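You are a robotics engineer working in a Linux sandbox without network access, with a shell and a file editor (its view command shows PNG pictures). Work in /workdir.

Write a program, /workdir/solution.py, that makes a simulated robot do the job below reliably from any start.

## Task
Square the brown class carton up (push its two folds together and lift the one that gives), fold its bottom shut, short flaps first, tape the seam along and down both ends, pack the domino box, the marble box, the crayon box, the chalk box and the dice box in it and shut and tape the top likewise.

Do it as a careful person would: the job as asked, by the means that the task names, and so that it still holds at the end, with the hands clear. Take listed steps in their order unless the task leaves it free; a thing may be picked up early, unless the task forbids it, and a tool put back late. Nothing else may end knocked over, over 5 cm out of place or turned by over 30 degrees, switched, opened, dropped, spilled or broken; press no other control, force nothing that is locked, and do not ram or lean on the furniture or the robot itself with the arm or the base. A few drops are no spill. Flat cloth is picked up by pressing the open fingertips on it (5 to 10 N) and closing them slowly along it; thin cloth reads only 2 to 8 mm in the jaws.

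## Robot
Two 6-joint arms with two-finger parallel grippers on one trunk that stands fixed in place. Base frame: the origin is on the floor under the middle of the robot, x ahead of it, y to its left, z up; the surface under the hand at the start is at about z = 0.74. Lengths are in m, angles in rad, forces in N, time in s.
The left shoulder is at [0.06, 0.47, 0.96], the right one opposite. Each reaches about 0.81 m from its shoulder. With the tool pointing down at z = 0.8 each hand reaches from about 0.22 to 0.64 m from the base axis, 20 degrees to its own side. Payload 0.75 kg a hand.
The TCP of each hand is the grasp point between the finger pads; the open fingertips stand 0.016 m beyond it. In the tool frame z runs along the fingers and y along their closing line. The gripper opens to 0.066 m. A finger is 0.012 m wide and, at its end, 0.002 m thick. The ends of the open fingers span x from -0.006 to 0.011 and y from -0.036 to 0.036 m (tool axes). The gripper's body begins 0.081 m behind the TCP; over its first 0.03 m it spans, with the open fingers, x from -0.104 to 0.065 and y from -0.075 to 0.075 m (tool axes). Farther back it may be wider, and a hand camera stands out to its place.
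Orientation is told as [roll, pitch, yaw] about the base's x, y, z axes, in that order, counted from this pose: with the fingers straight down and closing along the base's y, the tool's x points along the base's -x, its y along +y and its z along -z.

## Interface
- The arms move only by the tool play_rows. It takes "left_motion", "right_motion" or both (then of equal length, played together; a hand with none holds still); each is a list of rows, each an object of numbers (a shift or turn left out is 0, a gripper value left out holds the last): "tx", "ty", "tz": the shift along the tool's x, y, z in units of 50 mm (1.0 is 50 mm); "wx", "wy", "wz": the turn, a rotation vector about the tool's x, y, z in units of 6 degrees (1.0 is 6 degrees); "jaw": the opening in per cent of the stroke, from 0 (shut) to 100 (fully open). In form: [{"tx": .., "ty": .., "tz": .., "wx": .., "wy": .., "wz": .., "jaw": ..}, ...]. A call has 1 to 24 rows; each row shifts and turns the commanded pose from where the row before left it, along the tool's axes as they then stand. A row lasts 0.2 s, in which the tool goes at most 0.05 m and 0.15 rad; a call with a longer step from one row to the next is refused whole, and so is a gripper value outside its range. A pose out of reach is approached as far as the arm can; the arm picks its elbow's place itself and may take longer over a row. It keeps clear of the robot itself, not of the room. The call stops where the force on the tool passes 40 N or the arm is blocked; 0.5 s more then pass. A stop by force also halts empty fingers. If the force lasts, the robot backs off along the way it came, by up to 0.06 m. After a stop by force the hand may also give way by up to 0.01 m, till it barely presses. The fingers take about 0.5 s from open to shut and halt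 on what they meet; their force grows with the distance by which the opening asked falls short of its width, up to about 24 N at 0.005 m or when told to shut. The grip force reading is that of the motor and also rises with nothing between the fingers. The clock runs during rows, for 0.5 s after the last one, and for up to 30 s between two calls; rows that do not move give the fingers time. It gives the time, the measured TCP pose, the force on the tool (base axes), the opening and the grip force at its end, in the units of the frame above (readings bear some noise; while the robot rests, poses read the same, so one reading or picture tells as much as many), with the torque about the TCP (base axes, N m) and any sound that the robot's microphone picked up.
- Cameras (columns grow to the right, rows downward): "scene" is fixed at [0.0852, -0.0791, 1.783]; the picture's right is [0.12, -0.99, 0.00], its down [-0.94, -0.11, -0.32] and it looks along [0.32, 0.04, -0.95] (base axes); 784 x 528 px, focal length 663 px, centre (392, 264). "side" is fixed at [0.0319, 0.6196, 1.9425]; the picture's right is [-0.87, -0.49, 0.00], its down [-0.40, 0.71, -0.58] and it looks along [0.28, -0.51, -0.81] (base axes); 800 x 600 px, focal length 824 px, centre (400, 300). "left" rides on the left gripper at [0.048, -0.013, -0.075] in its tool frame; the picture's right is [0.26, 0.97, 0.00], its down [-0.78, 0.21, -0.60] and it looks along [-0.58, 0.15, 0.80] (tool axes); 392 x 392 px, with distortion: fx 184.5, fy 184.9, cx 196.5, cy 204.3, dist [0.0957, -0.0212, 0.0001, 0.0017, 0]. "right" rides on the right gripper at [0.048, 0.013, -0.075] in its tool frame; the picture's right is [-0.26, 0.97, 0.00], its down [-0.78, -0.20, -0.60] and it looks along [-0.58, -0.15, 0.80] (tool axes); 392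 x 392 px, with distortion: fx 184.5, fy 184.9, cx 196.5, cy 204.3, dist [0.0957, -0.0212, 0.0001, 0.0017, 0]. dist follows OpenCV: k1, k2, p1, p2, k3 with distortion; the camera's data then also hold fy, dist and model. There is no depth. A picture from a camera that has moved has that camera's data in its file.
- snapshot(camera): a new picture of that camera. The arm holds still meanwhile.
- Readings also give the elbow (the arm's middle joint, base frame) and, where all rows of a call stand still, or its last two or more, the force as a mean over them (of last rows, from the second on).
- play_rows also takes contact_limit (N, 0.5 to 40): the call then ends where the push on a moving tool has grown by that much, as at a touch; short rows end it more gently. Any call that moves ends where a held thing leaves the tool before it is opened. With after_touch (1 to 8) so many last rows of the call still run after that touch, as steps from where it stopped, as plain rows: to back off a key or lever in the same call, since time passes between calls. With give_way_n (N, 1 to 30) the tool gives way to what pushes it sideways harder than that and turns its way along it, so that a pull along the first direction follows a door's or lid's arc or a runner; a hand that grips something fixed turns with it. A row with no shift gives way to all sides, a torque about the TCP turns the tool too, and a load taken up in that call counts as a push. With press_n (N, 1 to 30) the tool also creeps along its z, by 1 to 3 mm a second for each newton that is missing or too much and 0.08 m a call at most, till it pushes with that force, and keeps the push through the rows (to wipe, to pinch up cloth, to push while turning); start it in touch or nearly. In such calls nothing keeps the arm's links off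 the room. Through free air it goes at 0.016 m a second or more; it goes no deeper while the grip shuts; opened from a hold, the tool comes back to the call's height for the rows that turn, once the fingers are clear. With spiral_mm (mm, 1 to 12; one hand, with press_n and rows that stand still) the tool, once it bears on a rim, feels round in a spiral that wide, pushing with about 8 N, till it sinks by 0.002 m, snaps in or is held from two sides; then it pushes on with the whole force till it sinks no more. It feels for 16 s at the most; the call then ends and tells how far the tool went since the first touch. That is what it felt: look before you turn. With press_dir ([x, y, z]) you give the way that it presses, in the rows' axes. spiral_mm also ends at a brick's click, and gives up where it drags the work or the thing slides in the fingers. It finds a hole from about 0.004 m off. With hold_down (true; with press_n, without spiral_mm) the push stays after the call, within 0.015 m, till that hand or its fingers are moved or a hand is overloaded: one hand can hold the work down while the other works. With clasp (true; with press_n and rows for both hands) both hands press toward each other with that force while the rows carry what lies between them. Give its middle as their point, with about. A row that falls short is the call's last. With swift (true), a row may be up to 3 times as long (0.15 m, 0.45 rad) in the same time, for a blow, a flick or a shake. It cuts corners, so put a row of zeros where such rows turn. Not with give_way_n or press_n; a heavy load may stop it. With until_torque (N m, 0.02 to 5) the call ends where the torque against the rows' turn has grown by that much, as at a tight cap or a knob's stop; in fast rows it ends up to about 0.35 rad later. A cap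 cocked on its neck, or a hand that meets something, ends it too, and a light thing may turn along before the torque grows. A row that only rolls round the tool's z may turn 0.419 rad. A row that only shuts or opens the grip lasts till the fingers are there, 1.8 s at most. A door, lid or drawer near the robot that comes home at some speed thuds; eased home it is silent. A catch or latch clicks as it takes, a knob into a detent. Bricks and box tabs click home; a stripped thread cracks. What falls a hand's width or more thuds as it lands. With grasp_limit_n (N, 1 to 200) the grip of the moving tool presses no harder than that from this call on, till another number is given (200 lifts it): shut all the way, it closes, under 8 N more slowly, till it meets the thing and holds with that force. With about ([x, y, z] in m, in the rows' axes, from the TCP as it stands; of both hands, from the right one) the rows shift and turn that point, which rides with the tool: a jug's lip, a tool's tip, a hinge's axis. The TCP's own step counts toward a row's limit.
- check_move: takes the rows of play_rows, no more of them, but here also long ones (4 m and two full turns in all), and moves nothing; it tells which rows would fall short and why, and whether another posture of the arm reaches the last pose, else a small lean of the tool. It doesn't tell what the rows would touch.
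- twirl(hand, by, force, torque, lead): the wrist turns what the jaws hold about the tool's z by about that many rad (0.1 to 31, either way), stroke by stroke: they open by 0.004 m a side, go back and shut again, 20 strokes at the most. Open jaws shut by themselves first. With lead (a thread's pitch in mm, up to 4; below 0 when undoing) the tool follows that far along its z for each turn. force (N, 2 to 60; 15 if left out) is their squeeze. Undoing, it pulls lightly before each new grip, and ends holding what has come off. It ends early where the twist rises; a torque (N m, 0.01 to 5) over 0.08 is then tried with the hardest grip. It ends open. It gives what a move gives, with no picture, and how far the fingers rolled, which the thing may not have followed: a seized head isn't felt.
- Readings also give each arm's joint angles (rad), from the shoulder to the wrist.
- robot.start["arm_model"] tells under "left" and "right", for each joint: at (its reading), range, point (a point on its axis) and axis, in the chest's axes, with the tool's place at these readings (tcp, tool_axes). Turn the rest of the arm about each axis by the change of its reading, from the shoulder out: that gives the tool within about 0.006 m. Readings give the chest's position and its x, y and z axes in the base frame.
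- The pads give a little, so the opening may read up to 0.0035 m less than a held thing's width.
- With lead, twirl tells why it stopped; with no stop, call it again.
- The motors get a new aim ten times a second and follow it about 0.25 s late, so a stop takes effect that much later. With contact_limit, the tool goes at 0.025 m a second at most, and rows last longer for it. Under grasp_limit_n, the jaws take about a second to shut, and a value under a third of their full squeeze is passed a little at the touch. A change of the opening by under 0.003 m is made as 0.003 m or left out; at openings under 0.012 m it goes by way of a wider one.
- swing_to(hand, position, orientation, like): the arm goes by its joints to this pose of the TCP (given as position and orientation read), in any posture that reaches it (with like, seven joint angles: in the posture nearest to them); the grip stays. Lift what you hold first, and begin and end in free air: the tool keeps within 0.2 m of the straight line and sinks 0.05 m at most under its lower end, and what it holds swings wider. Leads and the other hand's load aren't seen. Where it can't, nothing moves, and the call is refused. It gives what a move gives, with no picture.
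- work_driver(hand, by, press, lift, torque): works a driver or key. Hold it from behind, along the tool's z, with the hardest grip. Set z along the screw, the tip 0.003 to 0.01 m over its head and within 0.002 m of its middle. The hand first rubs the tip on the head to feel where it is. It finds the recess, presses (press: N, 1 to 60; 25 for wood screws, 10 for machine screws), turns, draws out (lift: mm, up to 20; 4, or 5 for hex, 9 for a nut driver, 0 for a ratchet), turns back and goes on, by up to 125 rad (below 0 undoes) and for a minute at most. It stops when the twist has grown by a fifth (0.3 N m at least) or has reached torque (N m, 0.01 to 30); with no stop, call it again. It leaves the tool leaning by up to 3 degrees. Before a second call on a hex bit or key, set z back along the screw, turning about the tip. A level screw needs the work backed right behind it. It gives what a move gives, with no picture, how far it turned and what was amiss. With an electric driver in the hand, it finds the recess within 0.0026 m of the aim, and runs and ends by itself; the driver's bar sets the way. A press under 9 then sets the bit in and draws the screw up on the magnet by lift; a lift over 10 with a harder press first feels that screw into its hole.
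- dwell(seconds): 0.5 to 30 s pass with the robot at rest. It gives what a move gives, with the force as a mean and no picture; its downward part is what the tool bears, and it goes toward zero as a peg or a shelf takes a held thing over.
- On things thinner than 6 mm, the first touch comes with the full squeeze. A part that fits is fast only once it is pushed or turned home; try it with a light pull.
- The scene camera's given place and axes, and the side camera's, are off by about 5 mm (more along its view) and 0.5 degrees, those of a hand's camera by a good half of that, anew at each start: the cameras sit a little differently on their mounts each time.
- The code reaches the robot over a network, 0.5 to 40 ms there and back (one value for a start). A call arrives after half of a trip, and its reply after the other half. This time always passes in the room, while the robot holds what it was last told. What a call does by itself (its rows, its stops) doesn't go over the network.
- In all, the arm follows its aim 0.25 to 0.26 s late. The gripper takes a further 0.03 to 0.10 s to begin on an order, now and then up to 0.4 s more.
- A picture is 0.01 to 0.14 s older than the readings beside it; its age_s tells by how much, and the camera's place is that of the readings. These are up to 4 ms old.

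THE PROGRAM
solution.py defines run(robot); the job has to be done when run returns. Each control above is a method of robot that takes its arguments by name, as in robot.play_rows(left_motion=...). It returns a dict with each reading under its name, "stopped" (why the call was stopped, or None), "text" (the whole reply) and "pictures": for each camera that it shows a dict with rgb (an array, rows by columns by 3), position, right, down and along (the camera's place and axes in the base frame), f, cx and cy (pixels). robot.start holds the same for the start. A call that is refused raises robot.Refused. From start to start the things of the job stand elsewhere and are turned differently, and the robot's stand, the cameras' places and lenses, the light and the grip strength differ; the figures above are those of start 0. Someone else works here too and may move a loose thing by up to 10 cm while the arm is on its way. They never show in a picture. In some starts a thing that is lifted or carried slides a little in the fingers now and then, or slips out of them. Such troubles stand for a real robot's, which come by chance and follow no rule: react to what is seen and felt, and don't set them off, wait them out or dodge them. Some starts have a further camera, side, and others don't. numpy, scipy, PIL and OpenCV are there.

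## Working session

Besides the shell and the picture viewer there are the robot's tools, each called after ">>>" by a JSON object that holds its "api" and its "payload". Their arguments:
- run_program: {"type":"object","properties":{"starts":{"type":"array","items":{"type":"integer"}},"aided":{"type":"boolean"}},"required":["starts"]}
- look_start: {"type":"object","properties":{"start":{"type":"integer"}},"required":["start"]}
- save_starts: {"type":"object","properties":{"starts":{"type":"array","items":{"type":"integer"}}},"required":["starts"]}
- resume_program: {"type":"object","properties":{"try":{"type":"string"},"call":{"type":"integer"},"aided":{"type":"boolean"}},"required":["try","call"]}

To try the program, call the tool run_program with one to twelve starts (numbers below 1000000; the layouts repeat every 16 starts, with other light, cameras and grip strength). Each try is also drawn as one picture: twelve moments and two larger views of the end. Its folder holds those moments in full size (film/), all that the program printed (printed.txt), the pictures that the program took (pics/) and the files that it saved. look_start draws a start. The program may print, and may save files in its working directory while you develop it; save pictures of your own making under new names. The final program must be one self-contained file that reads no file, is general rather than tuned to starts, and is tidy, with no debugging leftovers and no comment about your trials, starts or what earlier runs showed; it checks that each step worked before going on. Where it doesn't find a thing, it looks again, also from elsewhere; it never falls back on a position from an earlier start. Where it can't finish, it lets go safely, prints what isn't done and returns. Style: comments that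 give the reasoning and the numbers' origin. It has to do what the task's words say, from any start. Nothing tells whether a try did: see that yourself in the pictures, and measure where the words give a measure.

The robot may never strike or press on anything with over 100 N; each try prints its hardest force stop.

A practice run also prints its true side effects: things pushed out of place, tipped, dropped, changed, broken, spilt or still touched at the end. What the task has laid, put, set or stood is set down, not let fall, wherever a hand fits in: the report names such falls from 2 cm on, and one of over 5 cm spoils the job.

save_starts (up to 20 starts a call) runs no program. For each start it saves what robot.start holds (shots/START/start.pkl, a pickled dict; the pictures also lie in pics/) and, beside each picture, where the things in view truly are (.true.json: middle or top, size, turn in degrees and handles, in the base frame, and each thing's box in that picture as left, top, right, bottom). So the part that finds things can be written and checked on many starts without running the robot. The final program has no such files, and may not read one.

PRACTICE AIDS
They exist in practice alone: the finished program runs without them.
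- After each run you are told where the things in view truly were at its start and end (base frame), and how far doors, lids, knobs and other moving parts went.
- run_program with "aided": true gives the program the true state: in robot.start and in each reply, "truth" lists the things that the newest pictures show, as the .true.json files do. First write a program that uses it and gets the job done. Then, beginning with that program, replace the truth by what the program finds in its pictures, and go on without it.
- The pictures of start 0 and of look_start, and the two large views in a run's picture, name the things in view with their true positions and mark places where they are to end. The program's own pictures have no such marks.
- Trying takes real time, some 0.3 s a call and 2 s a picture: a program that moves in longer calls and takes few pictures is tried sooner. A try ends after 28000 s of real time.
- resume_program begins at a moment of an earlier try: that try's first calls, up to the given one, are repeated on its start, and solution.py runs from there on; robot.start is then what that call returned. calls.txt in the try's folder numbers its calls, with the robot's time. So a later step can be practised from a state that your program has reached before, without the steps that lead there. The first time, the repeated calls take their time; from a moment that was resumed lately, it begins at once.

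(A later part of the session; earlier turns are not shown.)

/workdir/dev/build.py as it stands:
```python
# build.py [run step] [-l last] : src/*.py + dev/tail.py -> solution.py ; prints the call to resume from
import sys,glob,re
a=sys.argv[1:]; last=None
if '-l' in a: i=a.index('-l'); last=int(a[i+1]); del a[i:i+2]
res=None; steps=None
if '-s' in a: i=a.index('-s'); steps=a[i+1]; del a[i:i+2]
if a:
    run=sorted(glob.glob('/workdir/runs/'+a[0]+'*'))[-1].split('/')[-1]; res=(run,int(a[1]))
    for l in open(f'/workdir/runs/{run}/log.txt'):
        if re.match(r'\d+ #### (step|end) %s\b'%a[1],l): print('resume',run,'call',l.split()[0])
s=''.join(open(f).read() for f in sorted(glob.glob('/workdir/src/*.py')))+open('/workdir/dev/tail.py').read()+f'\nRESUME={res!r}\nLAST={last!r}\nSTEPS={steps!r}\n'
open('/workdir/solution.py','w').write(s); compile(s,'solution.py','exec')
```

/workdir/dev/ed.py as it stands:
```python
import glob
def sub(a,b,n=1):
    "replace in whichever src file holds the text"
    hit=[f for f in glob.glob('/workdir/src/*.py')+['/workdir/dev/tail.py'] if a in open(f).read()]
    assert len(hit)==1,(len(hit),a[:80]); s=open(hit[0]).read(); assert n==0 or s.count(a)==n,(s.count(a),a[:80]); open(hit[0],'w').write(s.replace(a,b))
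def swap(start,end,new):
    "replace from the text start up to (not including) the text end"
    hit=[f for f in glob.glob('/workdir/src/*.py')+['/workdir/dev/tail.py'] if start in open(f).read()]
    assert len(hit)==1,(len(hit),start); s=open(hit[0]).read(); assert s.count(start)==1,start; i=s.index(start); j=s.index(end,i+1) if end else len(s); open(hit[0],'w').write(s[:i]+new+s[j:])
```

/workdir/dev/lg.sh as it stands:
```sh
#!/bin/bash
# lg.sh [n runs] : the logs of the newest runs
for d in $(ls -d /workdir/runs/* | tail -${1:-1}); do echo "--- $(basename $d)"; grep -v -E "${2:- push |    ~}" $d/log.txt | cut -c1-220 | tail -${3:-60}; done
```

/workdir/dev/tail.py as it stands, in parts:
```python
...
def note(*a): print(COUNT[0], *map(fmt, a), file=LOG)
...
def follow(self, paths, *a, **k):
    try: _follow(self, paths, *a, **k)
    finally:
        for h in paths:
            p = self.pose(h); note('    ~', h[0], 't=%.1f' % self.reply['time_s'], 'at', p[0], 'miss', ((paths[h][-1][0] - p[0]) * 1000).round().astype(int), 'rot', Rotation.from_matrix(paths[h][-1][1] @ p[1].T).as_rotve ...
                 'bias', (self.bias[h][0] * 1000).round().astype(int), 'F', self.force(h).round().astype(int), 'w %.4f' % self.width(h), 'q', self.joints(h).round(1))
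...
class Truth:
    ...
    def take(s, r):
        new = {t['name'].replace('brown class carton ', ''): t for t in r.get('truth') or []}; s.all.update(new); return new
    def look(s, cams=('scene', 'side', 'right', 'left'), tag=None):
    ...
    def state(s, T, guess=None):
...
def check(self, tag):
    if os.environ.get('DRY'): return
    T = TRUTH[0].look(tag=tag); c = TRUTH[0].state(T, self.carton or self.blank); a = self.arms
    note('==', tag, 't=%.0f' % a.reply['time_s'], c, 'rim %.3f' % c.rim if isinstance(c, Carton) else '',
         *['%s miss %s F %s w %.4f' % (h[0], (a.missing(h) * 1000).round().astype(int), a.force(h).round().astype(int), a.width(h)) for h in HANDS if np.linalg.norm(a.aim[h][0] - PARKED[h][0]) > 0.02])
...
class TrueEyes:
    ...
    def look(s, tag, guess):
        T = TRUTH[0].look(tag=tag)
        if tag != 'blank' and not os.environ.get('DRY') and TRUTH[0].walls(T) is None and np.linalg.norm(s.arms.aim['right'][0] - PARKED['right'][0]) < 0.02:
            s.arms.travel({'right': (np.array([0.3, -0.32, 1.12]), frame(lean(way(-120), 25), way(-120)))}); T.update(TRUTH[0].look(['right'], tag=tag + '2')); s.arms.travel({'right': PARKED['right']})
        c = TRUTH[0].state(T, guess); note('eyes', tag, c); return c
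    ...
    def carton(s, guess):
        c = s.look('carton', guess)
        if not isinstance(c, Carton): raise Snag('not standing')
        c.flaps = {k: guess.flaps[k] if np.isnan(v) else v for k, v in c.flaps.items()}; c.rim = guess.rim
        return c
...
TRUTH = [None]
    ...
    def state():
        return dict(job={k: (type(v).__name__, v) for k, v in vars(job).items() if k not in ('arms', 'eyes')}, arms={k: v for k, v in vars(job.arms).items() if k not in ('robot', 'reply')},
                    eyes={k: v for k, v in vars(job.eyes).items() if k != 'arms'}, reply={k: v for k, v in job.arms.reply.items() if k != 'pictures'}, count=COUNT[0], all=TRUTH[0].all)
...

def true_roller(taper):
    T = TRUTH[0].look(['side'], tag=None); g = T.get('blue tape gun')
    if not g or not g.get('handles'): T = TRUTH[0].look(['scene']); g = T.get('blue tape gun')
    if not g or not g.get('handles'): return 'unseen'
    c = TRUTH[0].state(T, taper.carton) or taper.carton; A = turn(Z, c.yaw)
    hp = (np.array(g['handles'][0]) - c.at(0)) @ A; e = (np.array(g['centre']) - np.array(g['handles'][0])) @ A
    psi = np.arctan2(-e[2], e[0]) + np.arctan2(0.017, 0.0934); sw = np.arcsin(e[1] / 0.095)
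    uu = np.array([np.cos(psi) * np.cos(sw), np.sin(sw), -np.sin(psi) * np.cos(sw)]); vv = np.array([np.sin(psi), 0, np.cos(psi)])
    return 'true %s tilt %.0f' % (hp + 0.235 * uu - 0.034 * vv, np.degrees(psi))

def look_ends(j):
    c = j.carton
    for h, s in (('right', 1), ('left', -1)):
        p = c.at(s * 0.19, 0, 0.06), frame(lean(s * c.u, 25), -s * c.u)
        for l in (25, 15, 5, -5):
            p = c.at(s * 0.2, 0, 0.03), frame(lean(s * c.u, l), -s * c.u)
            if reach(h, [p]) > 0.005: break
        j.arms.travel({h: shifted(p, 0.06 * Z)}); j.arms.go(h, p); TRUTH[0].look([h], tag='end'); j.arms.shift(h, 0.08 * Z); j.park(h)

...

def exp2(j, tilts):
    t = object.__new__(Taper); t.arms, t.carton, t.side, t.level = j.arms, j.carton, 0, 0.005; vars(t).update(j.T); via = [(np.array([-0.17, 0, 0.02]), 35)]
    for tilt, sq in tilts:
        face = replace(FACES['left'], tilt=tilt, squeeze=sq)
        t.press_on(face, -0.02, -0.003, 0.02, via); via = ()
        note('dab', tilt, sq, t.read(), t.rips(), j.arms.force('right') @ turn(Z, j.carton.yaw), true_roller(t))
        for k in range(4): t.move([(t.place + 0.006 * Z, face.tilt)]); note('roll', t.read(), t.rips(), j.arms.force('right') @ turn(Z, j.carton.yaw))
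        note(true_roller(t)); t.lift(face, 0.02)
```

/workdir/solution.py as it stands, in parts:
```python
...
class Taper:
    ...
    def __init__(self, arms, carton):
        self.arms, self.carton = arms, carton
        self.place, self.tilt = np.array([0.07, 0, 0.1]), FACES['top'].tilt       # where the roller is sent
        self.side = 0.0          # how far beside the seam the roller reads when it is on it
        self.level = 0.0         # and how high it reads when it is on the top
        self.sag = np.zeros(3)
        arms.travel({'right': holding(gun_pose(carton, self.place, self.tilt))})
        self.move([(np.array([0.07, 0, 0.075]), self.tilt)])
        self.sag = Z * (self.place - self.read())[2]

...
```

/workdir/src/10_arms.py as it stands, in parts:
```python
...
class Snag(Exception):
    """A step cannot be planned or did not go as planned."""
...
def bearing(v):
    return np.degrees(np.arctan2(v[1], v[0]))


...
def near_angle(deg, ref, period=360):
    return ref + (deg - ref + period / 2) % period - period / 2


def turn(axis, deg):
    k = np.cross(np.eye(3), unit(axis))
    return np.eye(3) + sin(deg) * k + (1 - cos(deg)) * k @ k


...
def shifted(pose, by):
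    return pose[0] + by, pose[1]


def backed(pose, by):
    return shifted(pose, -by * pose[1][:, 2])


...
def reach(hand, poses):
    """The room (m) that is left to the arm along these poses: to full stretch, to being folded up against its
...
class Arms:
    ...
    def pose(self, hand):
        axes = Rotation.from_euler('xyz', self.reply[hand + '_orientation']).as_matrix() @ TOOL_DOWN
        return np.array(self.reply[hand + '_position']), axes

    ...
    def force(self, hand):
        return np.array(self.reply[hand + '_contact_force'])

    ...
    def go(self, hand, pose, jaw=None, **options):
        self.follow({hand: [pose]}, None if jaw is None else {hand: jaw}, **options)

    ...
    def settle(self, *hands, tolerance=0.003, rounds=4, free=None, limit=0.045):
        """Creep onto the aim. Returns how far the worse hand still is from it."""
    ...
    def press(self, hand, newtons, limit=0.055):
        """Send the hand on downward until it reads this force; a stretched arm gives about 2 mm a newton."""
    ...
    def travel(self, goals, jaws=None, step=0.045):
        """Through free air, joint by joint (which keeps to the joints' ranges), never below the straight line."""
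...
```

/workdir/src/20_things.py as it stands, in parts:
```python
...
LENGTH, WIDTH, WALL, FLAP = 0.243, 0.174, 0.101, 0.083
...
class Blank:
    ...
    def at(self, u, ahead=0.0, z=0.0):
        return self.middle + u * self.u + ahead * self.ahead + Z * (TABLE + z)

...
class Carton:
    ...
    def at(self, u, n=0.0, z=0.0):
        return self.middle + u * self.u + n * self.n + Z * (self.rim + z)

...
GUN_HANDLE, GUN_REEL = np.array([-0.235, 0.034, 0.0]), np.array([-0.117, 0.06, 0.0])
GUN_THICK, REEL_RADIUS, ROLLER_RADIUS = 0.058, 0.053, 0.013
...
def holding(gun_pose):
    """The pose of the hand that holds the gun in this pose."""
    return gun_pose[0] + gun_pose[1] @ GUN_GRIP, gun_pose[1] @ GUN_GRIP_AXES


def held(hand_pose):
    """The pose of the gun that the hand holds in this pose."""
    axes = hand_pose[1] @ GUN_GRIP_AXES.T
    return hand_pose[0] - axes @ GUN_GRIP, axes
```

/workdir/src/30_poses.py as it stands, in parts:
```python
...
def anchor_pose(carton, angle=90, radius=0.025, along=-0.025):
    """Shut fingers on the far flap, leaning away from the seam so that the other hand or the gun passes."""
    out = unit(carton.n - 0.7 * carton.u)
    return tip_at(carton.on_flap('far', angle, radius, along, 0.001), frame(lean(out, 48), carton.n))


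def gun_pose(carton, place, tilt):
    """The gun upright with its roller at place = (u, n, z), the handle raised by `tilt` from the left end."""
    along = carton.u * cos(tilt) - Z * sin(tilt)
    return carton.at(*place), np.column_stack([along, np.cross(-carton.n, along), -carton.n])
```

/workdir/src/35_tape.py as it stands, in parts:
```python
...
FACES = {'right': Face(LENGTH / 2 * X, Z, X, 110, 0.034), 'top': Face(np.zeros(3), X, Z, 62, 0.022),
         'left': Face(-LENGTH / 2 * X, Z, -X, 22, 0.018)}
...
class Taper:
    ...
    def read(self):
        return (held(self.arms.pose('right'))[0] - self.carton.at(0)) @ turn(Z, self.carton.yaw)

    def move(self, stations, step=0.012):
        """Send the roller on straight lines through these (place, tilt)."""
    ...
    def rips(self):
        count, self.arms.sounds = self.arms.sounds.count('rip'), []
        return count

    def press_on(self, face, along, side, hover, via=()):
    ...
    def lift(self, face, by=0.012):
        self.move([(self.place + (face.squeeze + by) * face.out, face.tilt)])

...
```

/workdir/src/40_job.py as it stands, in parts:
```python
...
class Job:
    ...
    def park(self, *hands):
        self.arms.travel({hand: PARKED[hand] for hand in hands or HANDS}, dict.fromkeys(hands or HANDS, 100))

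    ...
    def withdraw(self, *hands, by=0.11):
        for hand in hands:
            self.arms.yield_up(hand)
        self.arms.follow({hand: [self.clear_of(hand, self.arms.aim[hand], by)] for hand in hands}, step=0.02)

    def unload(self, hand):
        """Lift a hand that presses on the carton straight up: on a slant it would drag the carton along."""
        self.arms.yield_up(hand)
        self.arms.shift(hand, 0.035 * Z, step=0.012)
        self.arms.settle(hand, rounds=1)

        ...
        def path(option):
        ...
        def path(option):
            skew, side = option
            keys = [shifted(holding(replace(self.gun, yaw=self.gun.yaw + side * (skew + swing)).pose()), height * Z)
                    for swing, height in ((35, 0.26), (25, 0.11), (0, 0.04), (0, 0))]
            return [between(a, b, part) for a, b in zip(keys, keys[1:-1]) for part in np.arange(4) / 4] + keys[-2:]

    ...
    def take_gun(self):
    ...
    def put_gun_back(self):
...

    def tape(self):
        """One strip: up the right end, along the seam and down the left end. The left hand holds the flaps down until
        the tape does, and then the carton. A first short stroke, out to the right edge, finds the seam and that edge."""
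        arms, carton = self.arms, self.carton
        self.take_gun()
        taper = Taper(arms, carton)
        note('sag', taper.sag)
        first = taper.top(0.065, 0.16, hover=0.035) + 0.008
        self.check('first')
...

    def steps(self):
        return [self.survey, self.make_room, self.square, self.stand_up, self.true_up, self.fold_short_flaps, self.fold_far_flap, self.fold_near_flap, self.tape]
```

View /workdir/v/m.png

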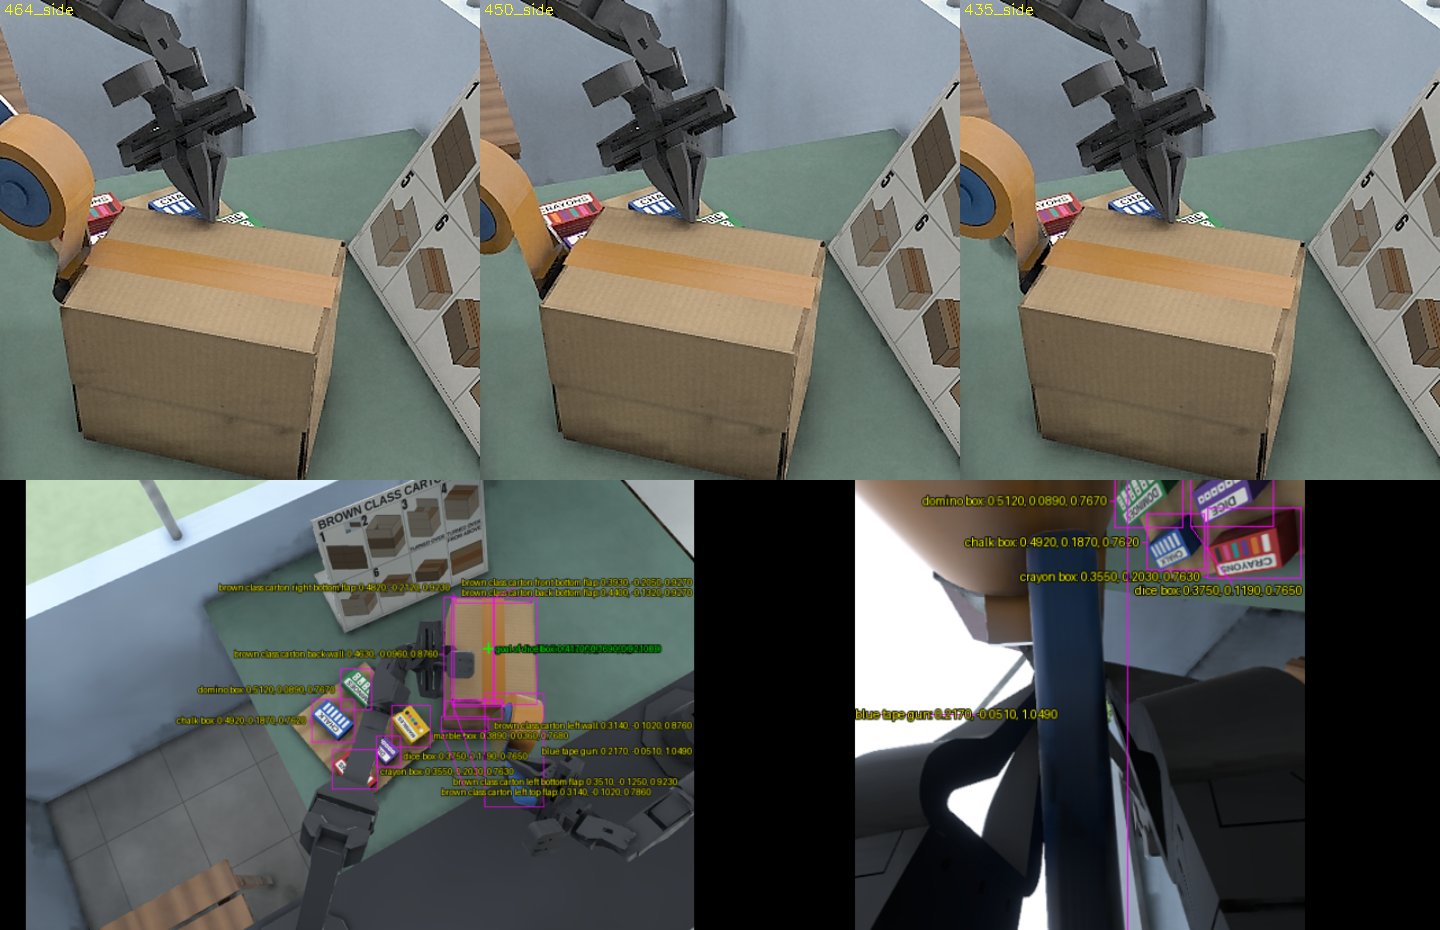

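```bash
cd /workdir; python3 - <<'E'
import sys; sys.path.insert(0,'dev')
from ed import *
swap("def true_roller(taper):","def look_ends(j):",'''def true_gun(g, guess):
    "axes of the gun from its centre, handle, yaw and tilt"
    e = np.array(g['centre']) - np.array(g['handles'][0])
    def res(v):
        A = Rotation.from_rotvec(v).as_matrix() @ guess
        return np.r_[(A @ (0.0934, 0.017, 0) - e) / 0.0005, (np.degrees(np.arccos(A[2, 2])) - g['tilt']) / 0.3, near_angle(bearing(A[:, 0]) - g['yaw'], 0) / 0.3 * 0.3, v / 0.3]
    s = least_squares(res, np.zeros(3)); A = Rotation.from_rotvec(s.x).as_matrix() @ guess
    return np.array(g['handles'][0]) - A @ GUN_HANDLE, A, np.degrees(guess.T @ s.x).round(), s.cost

def true_roller(taper):
    T = TRUTH[0].look(['side'], tag=None); g = T.get('blue tape gun')
    if not g or not g.get('handles'): T = TRUTH[0].look(['scene']); g = T.get('blue tape gun')
    if not g or not g.get('handles'): return 'unseen'
    c = TRUTH[0].state(T, taper.carton) or taper.carton; A = turn(Z, c.yaw)
    p, R, off, cost = true_gun(g, held(taper.arms.pose('right'))[1]); R = A.T @ R
    return 'true %s tilt %.0f twist/swivel/rock %s axis %s cost %.1f' % ((p - c.at(0)) @ A, np.degrees(np.arctan2(-R[2, 0], R[0, 0])), off, R[:, 2].round(2), cost)

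''')
swap("def exp2(j, tilts):",None,'''def exp2(j, tilts):
    t = object.__new__(Taper); t.arms, t.carton, t.side, t.level = j.arms, j.carton, 0, 0.005; vars(t).update(j.T); via = [(np.array([-0.15, 0, 0.08]), 45), (np.array([-0.18, 0, 0.04]), 35)]
    for tilt, sq, side in tilts:
        face = replace(FACES['left'], tilt=tilt, squeeze=sq)
        t.press_on(face, -0.012, side, 0.02, via); via = ()
        note('dab', tilt, sq, t.read(), t.rips(), j.arms.force('right') @ turn(Z, j.carton.yaw), true_roller(t))
        for k in range(4): t.move([(t.place + 0.007 * Z, face.tilt)]); note('roll', t.read(), t.rips(), j.arms.force('right') @ turn(Z, j.carton.yaw))
        note(true_roller(t)); t.lift(face, 0.02); t.move([(np.array([-0.18, 0, 0.08]), 30)]); note(true_roller(t))
''')
E
python3 dev/build.py 082 1 -s "exp2(j,((22,0.018,0),(22,0.018,-0.012),(12,0.018,0),(30,0.018,0)))"
```

```text
resume 082_start12 call 374
```

>>> {"api": "resume_program", "payload": {"try": "082_start12", "call": 374, "aided": true}}

```text
start 12: the program ran to its end; ended at 590 s after 65 calls; force stops 0; side effects: class carton back bottom is still touched; class gun is still touched; picture: runs/083_start12/film.png
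truly, at the start (base frame, m): domino box middle [0.512, 0.089, 0.767], turned 15.0 degrees; brown class carton inside top [0.352, -0.153, 0.828], turned -101.0 degrees; marble box middle [0.389, 0.036, 0.768], turned 8.0 degrees; crayon box middle [0.355, 0.203, 0.763], turned 10.0 degrees; chalk box middle [0.492, 0.187, 0.762], turned 17.0 degrees; dice box middle [0.375, 0.119, 0.765], turned 14.0 degrees; brown class carton left wall middle [0.402, -0.128, 0.749], turned to 2.0 degrees (shut 90.0, open 0.0); brown class carton left bottom flap middle [0.314, -0.11, 0.749], turned to 0.0 degrees (shut 90.0, open 0.0); brown class carton front bottom flap middle [0.304, -0.144, 0.742], turned to 0.0 degrees (shut 90.0, open 0.0); brown class carton left top flap middle [0.491, -0.145, 0.749], turned to 0.0 degrees (shut 90.0, open 0.0); brown class carton back wall middle [0.363, -0.329, 0.752], turned to 178.0 degrees (shut 90.0, open 0.0); brown class carton front top flap middle [0.488, -0.18, 0.742], turned to 0.0 degrees (shut 90.0, open 0.0); brown class carton back bottom flap middle [0.27, -0.31, 0.752], turned to 0.0 degrees (shut 90.0, open 0.0); brown class carton back top flap middle [0.455, -0.347, 0.752], turned to 0.0 degrees (shut 90.0, open 0.0); brown class carton right wall middle [0.356, -0.363, 0.745], turned to 2.0 degrees (shut 90.0, open 0.0); brown class carton right bottom flap middle [0.267, -0.346, 0.745], turned to -0.0 degrees (shut 90.0, open 0.0)
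truly, at the end (base frame, m): brown class carton middle [0.369, -0.241, 0.876], turned -33.0 degrees; domino box middle [0.512, 0.089, 0.767], turned 15.0 degrees; brown class carton inside top [0.417, -0.169, 0.921], turned -33.0 degrees; marble box middle [0.389, 0.036, 0.768], turned 7.0 degrees; crayon box middle [0.355, 0.203, 0.763], turned 10.0 degrees; chalk box middle [0.492, 0.187, 0.762], turned 17.0 degrees; dice box middle [0.375, 0.119, 0.765], turned 14.0 degrees; brown class carton back bottom flap middle [0.44, -0.132, 0.927], turned to 89.8 degrees (shut 90.0, open 0.0); brown class carton back wall middle [0.463, -0.096, 0.876], turned to 89.7 degrees (shut 90.0, open 0.0); blue tape gun middle [0.172, -0.022, 1.1], turned -39.0 degrees; brown class carton left bottom flap middle [0.351, -0.125, 0.923], turned to 89.7 degrees (shut 90.0, open 0.0); brown class carton front bottom flap middle [0.393, -0.205, 0.927], turned to 89.8 degrees (shut 90.0, open 0.0); brown class carton right bottom flap middle [0.482, -0.212, 0.923], turned to 89.7 degrees (shut 90.0, open 0.0); brown class carton left wall middle [0.314, -0.102, 0.876], turned to 90.3 degrees (shut 90.0, open 0.0); brown class carton right wall middle [0.518, -0.235, 0.876], turned to 90.3 degrees (shut 90.0, open 0.0); brown class carton left top flap middle [0.314, -0.102, 0.786], turned to -0.6 degrees (shut 90.0, open 0.0)
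truly, parts that move: brown class carton left wall turns from 90 (shut) to 0 (open) degrees: 2 at the start, 2 to 90.3 on the way, 90.3 at the end; brown class carton left bottom flap turns from 90 (shut) to 0 (open) degrees: 0 at the start, 0 to 90 on the way, 89.7 at the end; brown class carton front bottom flap turns from 90 (shut) to 0 (open) degrees: 0 at the start, 0 to 90.3 on the way, 89.8 at the end; brown class carton left top flap turns from 90 (shut) to 0 (open) degrees: 0 at the start, -0.7 to 0 on the way, -0.6 at the end; brown class carton back wall turns from 90 (shut) to 0 (open) degrees: 178 at the start, 89.7 to 178 on the way, 89.7 at the end; brown class carton front top flap turns from 90 (shut) to 0 (open) degrees: 0 at the start, -2.2 to 1.6 on the way, 1.6 at the end; brown class carton back bottom flap turns from 90 (shut) to 0 (open) degrees: 0 at the start, 0 to 90.3 on the way, 89.8 at the end; brown class carton back top flap turns from 90 (shut) to 0 (open) degrees: 0 at the start, 0 to 0 on the way, 0 at the end
```

```bash
cd /workdir; dev/lg.sh 1 "    ~|heard: rip" 90
```

```text
--- 083_start12
374 #### step 0 <lambda> t=534
383 dab 22 0.018 [-0.12   0.002 -0.009] 0 [-6.082  2.355 -5.   ] true [-0.135  0.007 -0.038] tilt 31 twist/swivel/rock [ 3.  1. -8.] axis [ 0.   -1.   -0.05] cost 0.7
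384 roll [-0.119  0.002 -0.006] 0 [-3.731  1.502 -6.1  ]
385 roll [-0.118  0.003  0.001] 0 [-3.02   0.414 -5.6  ]
386 roll [-0.118  0.003  0.008] 0 [-3.325  0.334 -6.8  ]
387 roll [-0.118  0.003  0.015] 0 [-3.383  0.057 -5.7  ]
388 true [-0.137  0.002 -0.017] tilt 32 twist/swivel/rock [ 6. -2. -9.] axis [-0.06 -0.99 -0.09] cost 2.7
391 true [-0.203 -0.004  0.038] tilt 37 twist/swivel/rock [ 7. -2. -8.] axis [-0.1  -0.99 -0.07] cost 0.5
399 dab 22 0.018 [-0.119 -0.011 -0.009] 0 [-6.69   2.554 -3.8  ] true [-0.137 -0.014 -0.041] tilt 32 twist/swivel/rock [ 6. -2. -8.] axis [-0.08 -0.99 -0.09] cost 0.8
400 roll [-0.119 -0.01  -0.006] 0 [-4.513  0.871 -5.8  ]
401 roll [-0.119 -0.01  -0.   ] 0 [-4.211  0.591 -6.   ]
402 roll [-0.119 -0.009  0.006] 0 [-3.879  0.45  -5.1  ]
403 roll [-0.119 -0.009  0.015] 0 [-4.124  1.006 -6.   ]
404 true [-0.137 -0.011 -0.016] tilt 32 twist/swivel/rock [ 7. -2. -8.] axis [-0.08 -0.99 -0.1 ] cost 0.9
406   !! heard: snap
407 true [-0.204 -0.005  0.047] tilt 39 twist/swivel/rock [ 7. -2. -8.] axis [-0.11 -0.99 -0.09] cost 0.3
415 dab 12 0.018 [-0.123  0.003 -0.009] 1 [-6.999  2.113 -5.2  ] true [-0.136 -0.003 -0.042] tilt 22 twist/swivel/rock [ 7. -3. -8.] axis [-0.08 -0.99 -0.12] cost 0.2
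416 roll [-0.123  0.003 -0.006] 0 [-5.119  1.431 -5.9  ]
417 roll [-0.123  0.003 -0.001] 1 [-5.373  0.906 -5.9  ]
418 roll [-0.123  0.004  0.006] 0 [-3.654  0.836 -5.9  ]
419 roll [-0.122  0.003  0.013] 0 [-3.576  0.17  -6.   ]
420 true [-0.137 -0.003 -0.021] tilt 22 twist/swivel/rock [ 8. -4. -8.] axis [-0.1  -0.99 -0.14] cost 0.4
422   !! heard: snap
423 true [-0.208 -0.012  0.034] tilt 37 twist/swivel/rock [10. -5. -8.] axis [-0.17 -0.98 -0.09] cost 2.6
431 dab 30 0.018 [-0.115  0.002 -0.01 ] 0 [-5.077  3.012 -3.6  ] true [-0.137 -0.006 -0.039] tilt 39 twist/swivel/rock [ 9. -5. -8.] axis [-0.16 -0.98 -0.09] cost 0.5
432 roll [-0.115  0.002 -0.008] 0 [-2.131  0.518 -6.   ]
433 roll [-0.114  0.004 -0.002] 0 [-3.509  1.528 -5.3  ]
434 roll [-0.114  0.004  0.006] 0 [-3.435  0.501 -5.6  ]
435 roll [-0.115  0.004  0.013] 0 [-3.042  0.997 -6.5  ]
436 true [-0.137 -0.006 -0.016] tilt 40 twist/swivel/rock [ 9. -5. -8.] axis [-0.17 -0.98 -0.09] cost 1.1
439 true [-0.205 -0.011  0.046] tilt 39 twist/swivel/rock [10. -5. -8.] axis [-0.18 -0.98 -0.1 ] cost 0.4
439 #### end 1
```

```bash
cd /workdir; python3 dev/build.py 082 1 -s "exp2(j,((24,0.03,0),(34,0.034,0.004),(12,0.012,0.004),(18,0.022,0.004)))"
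```

```text
resume 082_start12 call 374
```

>>> {"api": "resume_program", "payload": {"try": "082_start12", "call": 374, "aided": true}}

```text
start 12: the program ran to its end; ended at 597 s after 73 calls; force stops 0; side effects: class carton back bottom is still touched; class gun is still touched; picture: runs/084_start12/film.png
truly, at the start (base frame, m): domino box middle [0.512, 0.089, 0.767], turned 15.0 degrees; brown class carton inside top [0.352, -0.153, 0.828], turned -101.0 degrees; marble box middle [0.389, 0.036, 0.768], turned 8.0 degrees; crayon box middle [0.355, 0.203, 0.763], turned 10.0 degrees; chalk box middle [0.492, 0.187, 0.762], turned 17.0 degrees; dice box middle [0.375, 0.119, 0.765], turned 14.0 degrees; brown class carton left wall middle [0.402, -0.128, 0.749], turned to 2.0 degrees (shut 90.0, open 0.0); brown class carton left bottom flap middle [0.314, -0.11, 0.749], turned to 0.0 degrees (shut 90.0, open 0.0); brown class carton front bottom flap middle [0.304, -0.144, 0.742], turned to 0.0 degrees (shut 90.0, open 0.0); brown class carton left top flap middle [0.491, -0.145, 0.749], turned to 0.0 degrees (shut 90.0, open 0.0); brown class carton back wall middle [0.363, -0.329, 0.752], turned to 178.0 degrees (shut 90.0, open 0.0); brown class carton front top flap middle [0.488, -0.18, 0.742], turned to 0.0 degrees (shut 90.0, open 0.0); brown class carton back bottom flap middle [0.27, -0.31, 0.752], turned to 0.0 degrees (shut 90.0, open 0.0); brown class carton back top flap middle [0.455, -0.347, 0.752], turned to 0.0 degrees (shut 90.0, open 0.0); brown class carton right wall middle [0.356, -0.363, 0.745], turned to 2.0 degrees (shut 90.0, open 0.0); brown class carton right bottom flap middle [0.267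, -0.346, 0.745], turned to -0.0 degrees (shut 90.0, open 0.0)
truly, at the end (base frame, m): brown class carton middle [0.409, -0.256, 0.899], turned -21.0 degrees; domino box middle [0.512, 0.089, 0.767], turned 15.0 degrees; brown class carton inside top [0.443, -0.169, 0.929], turned -21.0 degrees; marble box middle [0.389, 0.036, 0.768], turned 7.0 degrees; crayon box middle [0.355, 0.203, 0.763], turned 10.0 degrees; chalk box middle [0.492, 0.187, 0.762], turned 17.0 degrees; dice box middle [0.375, 0.119, 0.765], turned 14.0 degrees; brown class carton back bottom flap middle [0.458, -0.127, 0.928], turned to 89.8 degrees (shut 90.0, open 0.0); brown class carton back wall middle [0.47, -0.095, 0.871], turned to 89.7 degrees (shut 90.0, open 0.0); blue tape gun middle [0.164, -0.021, 1.085], turned -46.0 degrees; brown class carton left bottom flap middle [0.369, -0.14, 0.932], turned to 89.7 degrees (shut 90.0, open 0.0); brown class carton front bottom flap middle [0.428, -0.208, 0.942], turned to 90.0 degrees (shut 90.0, open 0.0); brown class carton right bottom flap middle [0.516, -0.197, 0.932], turned to 89.7 degrees (shut 90.0, open 0.0); brown class carton left wall middle [0.326, -0.131, 0.885], turned to 90.3 degrees (shut 90.0, open 0.0); brown class carton right wall middle [0.554, -0.219, 0.885], turned to 90.3 degrees (shut 90.0, open 0.0); brown class carton left top flap middle [0.32, -0.145, 0.796], turned to -0.6 degrees (shut 90.0, open 0.0)
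truly, parts that move: brown class carton left wall turns from 90 (shut) to 0 (open) degrees: 2 at the start, 2 to 90.3 on the way, 90.3 at the end; brown class carton left bottom flap turns from 90 (shut) to 0 (open) degrees: 0 at the start, 0 to 90 on the way, 89.7 at the end; brown class carton front bottom flap turns from 90 (shut) to 0 (open) degrees: 0 at the start, 0 to 90.3 on the way, 90 at the end; brown class carton left top flap turns from 90 (shut) to 0 (open) degrees: 0 at the start, -0.6 to 0 on the way, -0.6 at the end; brown class carton back wall turns from 90 (shut) to 0 (open) degrees: 178 at the start, 89.7 to 178 on the way, 89.7 at the end; brown class carton front top flap turns from 90 (shut) to 0 (open) degrees: 0 at the start, 0 to 0 on the way, 0 at the end; brown class carton back bottom flap turns from 90 (shut) to 0 (open) degrees: 0 at the start, 0 to 90.2 on the way, 89.8 at the end; brown class carton back top flap turns from 90 (shut) to 0 (open) degrees: 0 at the start, 0 to 10.9 on the way, 10.5 at the end
```

```bash
cd /workdir; dev/lg.sh 1 "    ~|heard: rip" 90; grep -E "^3(7[6-9]|8[0-5]) " runs/084*/log.txt | cut -c1-170
```

```text
--- 084_start12
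374 #### step 0 <lambda> t=534
383 dab 24 0.030 [-0.116  0.003 -0.01 ] 1 [-7.881  2.731 -4.8  ] true [-0.135 -0.    -0.041] tilt 35 twist/swivel/rock [ 6. -2. -8.] axis [-0.07 -0.99 -0.09] cost 1.1
384 roll [-0.113  0.002 -0.006] 0 [-5.309  1.904 -5.8  ]
385 roll [-0.111  0.003 -0.001] 1 [-4.542  0.733 -5.9  ]
386 roll [-0.11   0.003  0.007] 0 [-4.298  0.176 -6.9  ]
387 roll [-0.11   0.003  0.014] 0 [-4.384 -0.239 -6.4  ]
388 true [-0.138 -0.006 -0.024] tilt 38 twist/swivel/rock [ 10.  -6. -11.] axis [-0.16 -0.98 -0.12] cost 0.6
390   !! heard: snap
391 true [-0.212 -0.013  0.039] tilt 41 twist/swivel/rock [ 11.  -6. -10.] axis [-0.2  -0.97 -0.1 ] cost 0.5
403 dab 34 0.034 [-0.099  0.005 -0.007] 0 [-8.219  2.151 -3.3  ] true [-0.14  -0.008 -0.041] tilt 48 twist/swivel/rock [ 10.  -6. -11.] axis [-0.21 -0.98 -0.07] cost 0.5
404 roll [-0.097  0.005 -0.006] 0 [-6.036  1.189 -6.   ]
405 roll [-0.086  0.001  0.001] 0 [-3.657  0.475 -6.4  ]
406 roll [-0.082  0.001  0.01 ] 0 [-2.109 -0.065 -6.9  ]
407 roll [-0.079  0.001  0.018] 0 [-1.545  0.901 -6.1  ]
408 true [-0.143  0.003 -0.027] tilt 50 twist/swivel/rock [ 14. -10. -12.] axis [-0.48 -0.88 -0.07] cost 1.2
411 true [-0.235  0.021  0.029] tilt 43 twist/swivel/rock [ 11.  -8. -10.] axis [-0.41 -0.91 -0.09] cost 1.0
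421 dab 12 0.012 [-0.1    0.006 -0.008] 0 [-7.073  3.14  -5.2  ] true [-0.141  0.007 -0.057] tilt 25 twist/swivel/rock [ 13.  -9. -10.] axis [-0.4  -0.9  -0.17] cost 0.8
422 roll [-0.099  0.006 -0.005] 0 [-3.999  2.642 -6.6  ]
423 roll [-0.099  0.006 -0.001] 0 [-3.38   0.417 -6.4  ]
424 roll [-0.099  0.006  0.006] 0 [-3.39  -0.664 -5.6  ]
425 roll [-0.099  0.007  0.013] 0 [-2.489  0.881 -7.1  ]
426 true [-0.139  0.008 -0.036] tilt 25 twist/swivel/rock [ 13.  -9. -10.] axis [-0.39 -0.91 -0.17] cost 0.9
429 true [-0.236  0.017  0.019] tilt 42 twist/swivel/rock [ 13. -10. -10.] axis [-0.45 -0.89 -0.09] cost 0.7
439 dab 18 0.022 [-0.095  0.007 -0.008] 0 [-6.87   1.002 -3.7  ] true [-0.14   0.005 -0.055] tilt 31 twist/swivel/rock [ 13. -10. -10.] axis [-0.41 -0.9  -0.14] cost 1.0
440 roll [-0.091  0.007 -0.006] 0 [-4.948  1.901 -6.2  ]
441 roll [-0.09   0.007 -0.003] 0 [-4.246 -0.268 -6.6  ]
442 roll [-0.09   0.007  0.004] 0 [-2.916 -0.474 -7.7  ]
443 roll [-0.09   0.007  0.011] 0 [-3.049  0.276 -7.7  ]
444 true [-0.142  0.005 -0.039] tilt 33 twist/swivel/rock [ 13. -10. -10.] axis [-0.44 -0.89 -0.14] cost 0.8
447 true [-0.241  0.018  0.019] tilt 43 twist/swivel/rock [ 13. -10. -10.] axis [-0.48 -0.87 -0.09] cost 1.0
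447 #### end 1
376     ~ r t=539.0 at [0.152 0.018 1.035] miss [3 2 1] rot [-1  0  1] bias [0 0 0] F [ 0 -1 -4] w 0.0217 q [ 1.8  0.4  1.5 -1.3  1.4  0.7]
377     ~ r t=539.9 at [0.165 0.013 1.024] miss [ 3  0 11] rot [1 0 1] bias [0 0 0] F [-1  3 -5] w 0.0217 q [ 1.8  0.4  1.6 -1.3  1.4  0.7]
378     ~ r t=540.6 at [0.165 0.014 1.024] miss [ 4  1 17] rot [1 0 1] bias [0 0 0] F [-2  1 -5] w 0.0217 q [ 1.8  0.4  1.6 -1.3  1.4  0.7]
379     ~ r t=541.6 at [0.177 0.009 1.031] miss [ 4 -1 14] rot [ 0 -1  1] bias [0 0 0] F [-1  3 -5] w 0.0217 q [ 1.7  0.4  1.6 -1.3  1.4  0.7]
380     ~ r t=542.5 at [0.182 0.003 1.034] miss [10 -3 12] rot [ 0 -1  0] bias [0 0 0] F [-3  5 -4] w 0.0220 q [ 1.7  0.4  1.6 -1.3  1.4  0.7]
381   !! heard: rip
381     ~ r t=543.4 at [ 0.188 -0.004  1.034] miss [16 -5 12] rot [-1 -1  0] bias [0 0 0] F [-4  6 -6] w 0.0229 q [ 1.7  0.3  1.7 -1.3  1.3  0.7]
382     ~ r t=544.1 at [ 0.19  -0.008  1.036] miss [22 -8 11] rot [-2 -2 -1] bias [0 0 0] F [-5  7 -5] w 0.0232 q [ 1.7  0.3  1.7 -1.3  1.3  0.7]
383 dab 24 0.030 [-0.116  0.003 -0.01 ] 1 [-7.881  2.731 -4.8  ] true [-0.135 -0.    -0.041] tilt 35 twist/swivel/rock [ 6. -2. -8.] axis [-0.07 -0.99 -0.09] cost 1.1
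384     ~ r t=544.9 at [ 0.193 -0.01   1.04 ] miss [19 -6 14] rot [-3 -2  0] bias [0 0 0] F [-3  4 -6] w 0.0235 q [ 1.7  0.3  1.7 -1.3  1.3  0.7]
384 roll [-0.113  0.002 -0.006] 0 [-5.309  1.904 -5.8  ]
385   !! heard: rip
385     ~ r t=545.6 at [ 0.195 -0.01   1.046] miss [17 -6 15] rot [-3 -2  0] bias [0 0 0] F [-3  3 -6] w 0.0238 q [ 1.7  0.3  1.7 -1.3  1.3  0.7]
385 roll [-0.111  0.003 -0.001] 1 [-4.542  0.733 -5.9  ]
```

```bash
cd /workdir; cat > src/35_tape.py <<'E'


# ---------------------------------------------------------------- taping
@dataclass(frozen=True)
class Face:
    """A face of the carton that takes tape, in the carton's (u, n, z). The tilt is one at which the roller alone
    touches it. The tape takes from about 5 N on; the squeeze is how far the soft arm has to be sent in for 8 N."""
    origin: np.ndarray
    along: np.ndarray
    out: np.ndarray
    tilt: float
    squeeze: float

    def place(self, along, side, off):
        return self.origin + along * self.along + side * Y + (ROLLER_RADIUS + off) * self.out


FACES = {'right': Face(LENGTH / 2 * X, Z, X, 110, 0.034), 'top': Face(np.zeros(3), X, Z, 62, 0.024),
         'left': Face(-LENGTH / 2 * X, Z, -X, 24, 0.029)}
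RIP_EVERY = 0.02       # the reel is heard each time that this much tape has been laid on the seam


class Taper:
    """Rolls tape onto the seam. The roller is 0.2 m from the fingers and so up to 0.03 m from where it is read,
    while the tape takes only within 0.013 m of the seam. So it goes by ear: the reel rips only while tape is laid.
    The roller is always drawn, never pushed or steered under load, for 2 N across it turn the gun in the fingers."""

    def __init__(self, arms, carton):
        self.arms, self.carton = arms, carton
        self.place, self.tilt = np.array([0.07, 0, 0.1]), FACES['top'].tilt       # where the roller is sent
        self.side = 0.0          # how far beside the seam the roller reads when it is on it
        self.level = 0.02        # and how high it reads when it is on the top
        self.sag = np.zeros(3)
        arms.travel({'right': holding(gun_pose(carton, self.place, self.tilt))})
        self.move([(np.array([0.07, 0, 0.075]), self.tilt)])
        self.sag = Z * (self.place - self.read())[2]

    def read(self):
        return (held(self.arms.pose('right'))[0] - self.carton.at(0)) @ turn(Z, self.carton.yaw)

    def move(self, stations, step=0.012):
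        """Send the roller on straight lines through these (place, tilt)."""
        poses = []
        for place, tilt in stations:
            for part in np.linspace(0, 1, 2 + int(abs(tilt - self.tilt) / 8))[1:]:
                # Beyond the right end the arm is at full stretch; with the gun less steep the hand stays nearer.
                choice = [holding(gun_pose(self.carton, self.place + part * (place - self.place), self.tilt + part * (tilt - self.tilt) - less))
                          for less in range(0, 25, 2)]
                poses.append(next((pose for pose in choice if reach('right', [pose]) > 0.005), choice[0]))
            self.place, self.tilt = place, tilt
        self.arms.follow({'right': poses}, step=step)

    def fly(self, *stations):
        """Through free air by these (u, z, tilt), reckoned from the top as it was felt."""
        self.move([(np.array([u, self.side, z + self.level]) + self.sag, tilt) for u, z, tilt in stations], step=0.02)

    def rips(self):
        count, self.arms.sounds = self.arms.sounds.count('rip'), []
        return count

    def press_on(self, face, along, side, hover=0.015):
        goal = face.place(along, side, hover) + self.level * Z
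        self.move([(goal + self.sag, face.tilt)], step=0.02)
        self.rips()
        for done in range(14):
            error = goal - self.read()
            error -= face.out * (error @ face.out)
            lack = face.squeeze - (self.read() + self.sag - self.place) @ face.out
            if lack < 0.003:
                if face is FACES['top']:
                    self.level = self.read()[2] - ROLLER_RADIUS
                return
            # It gets over its place while it is still free.
            free = lack > 0.7 * face.squeeze
            inward = min(lack, 0.014) if done > 2 or np.linalg.norm(error) < 0.004 or not free else 0
            self.move([(self.place + 0.7 * error * free - inward * face.out, face.tilt)])
        raise Snag('the roller does not meet the carton')

    def lift(self, face):
        self.move([(self.place + (face.squeeze + 0.02) * face.out, face.tilt)])

    def roll(self, face, end, step):
        """Roll toward `end`. Yields where the roller is after each step, and whether it has run off an edge."""
        forth, track = np.sign(end - self.read() @ face.along) * face.along, [self.read()] * 2
        while (end * face.along - track[-1]) @ forth > 0:
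            if (self.place - self.sag - track[-1]) @ forth > 0.05:
                raise Snag('the roller is caught')
            self.move([(self.place + step * forth, face.tilt)])
            track.append(self.read())
            yield track[-1] @ face.along, (track[-3] - track[-1]) @ face.out > 0.007

    def find_seam(self, near):
        """Dab the top in a row across the seam; the seam is in the middle of the dabs that take. The reel rips only
        on a new spot, so the row is staggered."""
        face, taken = FACES['top'], []
        for side in self.side + 0.008 * np.array(sorted(range(-5, 6), key=abs)):
            if taken and min(abs(side - other) for other in taken) > 0.009:
                continue
            self.spot = next(spot for spot in np.clip(near, -0.05, 0.05) + np.array([0, 0.035]) if abs(spot - self.ripped_at) > 0.017)
            self.press_on(face, self.spot, side)
            if self.rips():
                taken.append(side)
                self.ripped_at = self.spot
            note('   dab', self.spot, side, self.read(), side in taken)
            self.lift(face)
        if not taken:
            raise Snag('the tape does not take on the seam')
        self.side = np.mean(taken)

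    def draw(self, start, end):
        """Draw tape along the top from `start` (None: from where the roller bears on it) leftward to `end` or to the
        edge. Where the reel falls silent the roller has left the seam: that is found anew, and the gap is done again."""
        face = FACES['top']
        for _ in range(4):
            if start is not None:
                self.press_on(face, start, self.side)
                self.ripped_at = start
            for at, off_edge in self.roll(face, end, 0.009):
                gap = self.ripped_at - at
                note('   top', at, self.read(), self.arms.sounds, off_edge, self.arms.force('right'))
                # From the last rip to the edge and over it there is more way than between two rips.
                if off_edge or gap > (1.7 if at > -0.095 else 2.6) * RIP_EVERY:
                    break
                if self.rips():
                    self.ripped_at = at
            else:
                return
            if off_edge:
                return
            start = min(self.ripped_at + 0.01, start or 1)
            self.lift(face)
            self.find_seam(start)
        raise Snag('the roller keeps leaving the seam')

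    def end(self, name):
        """Tape the upper 5 cm of an end wall, which is three rips, and a fourth as the roller comes over the edge.
        The gun rocks in the fingers as it bears on the wall, which takes the roller some 3 cm lower than it is read."""
        face, most = FACES[name], 0
        for offset, harder in (0, 0), (0.012, 0.003), (-0.012, 0.003), (0, 0.006):
            face = replace(FACES[name], squeeze=FACES[name].squeeze + harder)
            self.press_on(face, -0.045, self.side + offset, 0.025)
            count = self.rips()
            note('   on', name, self.read(), count, self.arms.force('right'), true_roller(self))
            for at, off_edge in self.roll(face, 0.045 + self.level, 0.005):
                count += self.rips()
                note('   end', at, self.read(), self.side + offset, count, off_edge, self.arms.force('right'))
                if count >= 4 or off_edge:
                    break
            self.lift(face)
            most = max(most, count)
            if count >= 4:
                return
        if most < 3:
            raise Snag(f'the tape does not take on the {name} end')
E
python3 - <<'E'
import sys; sys.path.insert(0,'/workdir/dev')
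from ed import *
sub("self.spot = next(","spot = next(")
sub("self.press_on(face, self.spot, side)","self.press_on(face, spot, side)")
sub("self.ripped_at = self.spot","self.ripped_at = spot")
sub("'   dab', self.spot,","'   dab', spot,")
sub("""        self.sag = np.zeros(3)
        arms.travel""","""        self.ripped_at = np.inf  # where along the top the reel was last heard
        self.sag = np.zeros(3)
        arms.travel""")
swap("    def tape(self):","    def steps(self):",'''    def hold_down(self, pose):
        """The left hand, which presses on the top, goes to press at this pose with its fingers shut."""
        arms = self.arms
        self.unload('left')
        arms.go('left', shifted(backed(pose, 0.03), 0.02 * Z), jaw=0)
        arms.go('left', shifted(pose, 0.015 * Z))
        arms.settle('left', rounds=3)
        arms.go('left', pose, step=0.006)
        arms.press('left', 13)

    def tape(self):
        """Up the right end, along the seam and up the left end. The left hand holds the flaps down until the tape does,
        then steps aside for the gun, and then holds the carton right behind the roller, so that it cannot turn."""
        carton = self.carton
        self.take_gun()
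        taper = Taper(self.arms, carton)
        taper.find_seam(0.05)
        taper.fly((0.165, 0.03, 72), (0.165, -0.02, 88))
        taper.end('right')
        self.check('right end')
        taper.fly((0.155, 0.015, 85), (0.135, 0.035, 75))
        taper.find_seam(0.05)
        taper.draw(0.095, 0.02)
        self.hold_down(anchor_pose(carton))
        self.check('anchor')
        taper.draw(None, -0.17)
        taper.lift(FACES['top'])
        taper.fly((-0.175, 0.02, 35))
        self.hold_down(anchor_pose(carton, 90, 0.08, -0.01))
        taper.end('left')
        self.check('left end')
        taper.fly((-0.17, 0.05, 40))
        self.unload('left')
        self.withdraw('left', by=0.08)
        self.park('left')
        taper.fly((-0.1, 0.1, 55))
        self.put_gun_back()
        self.park()
        self.carton = self.eyes.carton(carton)

''')
E
python3 dev/build.py 078 8
```

```text
resume 078_start12 call 267
```

>>> {"api": "resume_program", "payload": {"try": "078_start12", "call": 267, "aided": true}}

```text
start 12: the program ran to its end; ended at 611 s after 191 calls; force stops 0; side effects: class carton back bottom is still touched; class gun is still touched; picture: runs/085_start12/film.png
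truly, at the start (base frame, m): domino box middle [0.512, 0.089, 0.767], turned 15.0 degrees; brown class carton inside top [0.352, -0.153, 0.828], turned -101.0 degrees; marble box middle [0.389, 0.036, 0.768], turned 8.0 degrees; crayon box middle [0.355, 0.203, 0.763], turned 10.0 degrees; chalk box middle [0.492, 0.187, 0.762], turned 17.0 degrees; dice box middle [0.375, 0.119, 0.765], turned 14.0 degrees; brown class carton left wall middle [0.402, -0.128, 0.749], turned to 2.0 degrees (shut 90.0, open 0.0); brown class carton left bottom flap middle [0.314, -0.11, 0.749], turned to 0.0 degrees (shut 90.0, open 0.0); brown class carton front bottom flap middle [0.304, -0.144, 0.742], turned to 0.0 degrees (shut 90.0, open 0.0); brown class carton left top flap middle [0.491, -0.145, 0.749], turned to 0.0 degrees (shut 90.0, open 0.0); brown class carton back wall middle [0.363, -0.329, 0.752], turned to 178.0 degrees (shut 90.0, open 0.0); brown class carton front top flap middle [0.488, -0.18, 0.742], turned to 0.0 degrees (shut 90.0, open 0.0); brown class carton back bottom flap middle [0.27, -0.31, 0.752], turned to 0.0 degrees (shut 90.0, open 0.0); brown class carton back top flap middle [0.455, -0.347, 0.752], turned to 0.0 degrees (shut 90.0, open 0.0); brown class carton right wall middle [0.356, -0.363, 0.745], turned to 2.0 degrees (shut 90.0, open 0.0); brown class carton right bottom flap middle [0.267, -0.346, 0.745], turned to -0.0 degrees (shut 90.0, open 0.0)
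truly, at the end (base frame, m): brown class carton middle [0.359, -0.237, 0.876], turned -36.0 degrees; domino box middle [0.512, 0.089, 0.767], turned 15.0 degrees; brown class carton inside top [0.411, -0.167, 0.92], turned -36.0 degrees; marble box middle [0.389, 0.036, 0.768], turned 7.0 degrees; crayon box middle [0.355, 0.203, 0.763], turned 10.0 degrees; chalk box middle [0.492, 0.187, 0.762], turned 17.0 degrees; dice box middle [0.375, 0.119, 0.765], turned 14.0 degrees; brown class carton left bottom flap middle [0.347, -0.12, 0.922], turned to 90.0 degrees (shut 90.0, open 0.0); brown class carton left wall middle [0.312, -0.095, 0.875], turned to 89.9 degrees (shut 90.0, open 0.0); brown class carton front bottom flap middle [0.385, -0.202, 0.927], turned to 89.5 degrees (shut 90.0, open 0.0); brown class carton back bottom flap middle [0.437, -0.131, 0.926], turned to 90.3 degrees (shut 90.0, open 0.0); blue tape gun middle [0.486, -0.225, 1.04], turned -30.0 degrees; brown class carton back wall middle [0.462, -0.097, 0.875], turned to 90.1 degrees (shut 90.0, open 0.0); brown class carton right bottom flap middle [0.474, -0.213, 0.922], turned to 90.0 degrees (shut 90.0, open 0.0); brown class carton left top flap middle [0.311, -0.095, 0.786], turned to -0.6 degrees (shut 90.0, open 0.0); brown class carton front top flap middle [0.358, -0.238, 0.783], turned to -0.7 degrees (shut 90.0, open 0.0)
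truly, parts that move: brown class carton left wall turns from 90 (shut) to 0 (open) degrees: 2 at the start, 2 to 90.3 on the way, 89.9 at the end; brown class carton left bottom flap turns from 90 (shut) to 0 (open) degrees: 0 at the start, 0 to 90 on the way, 90 at the end; brown class carton front bottom flap turns from 90 (shut) to 0 (open) degrees: 0 at the start, 0 to 90.3 on the way, 89.5 at the end; brown class carton left top flap turns from 90 (shut) to 0 (open) degrees: 0 at the start, -0.7 to 0 on the way, -0.6 at the end; brown class carton back wall turns from 90 (shut) to 0 (open) degrees: 178 at the start, 89.7 to 178 on the way, 90.1 at the end; brown class carton front top flap turns from 90 (shut) to 0 (open) degrees: 0 at the start, -1.9 to 0 on the way, -0.7 at the end; brown class carton back bottom flap turns from 90 (shut) to 0 (open) degrees: 0 at the start, 0 to 90.3 on the way, 90.3 at the end; brown class carton back top flap turns from 90 (shut) to 0 (open) degrees: 0 at the start, 0 to 0 on the way, 0 at the end
failed 8 Snag('the roller is caught')
```

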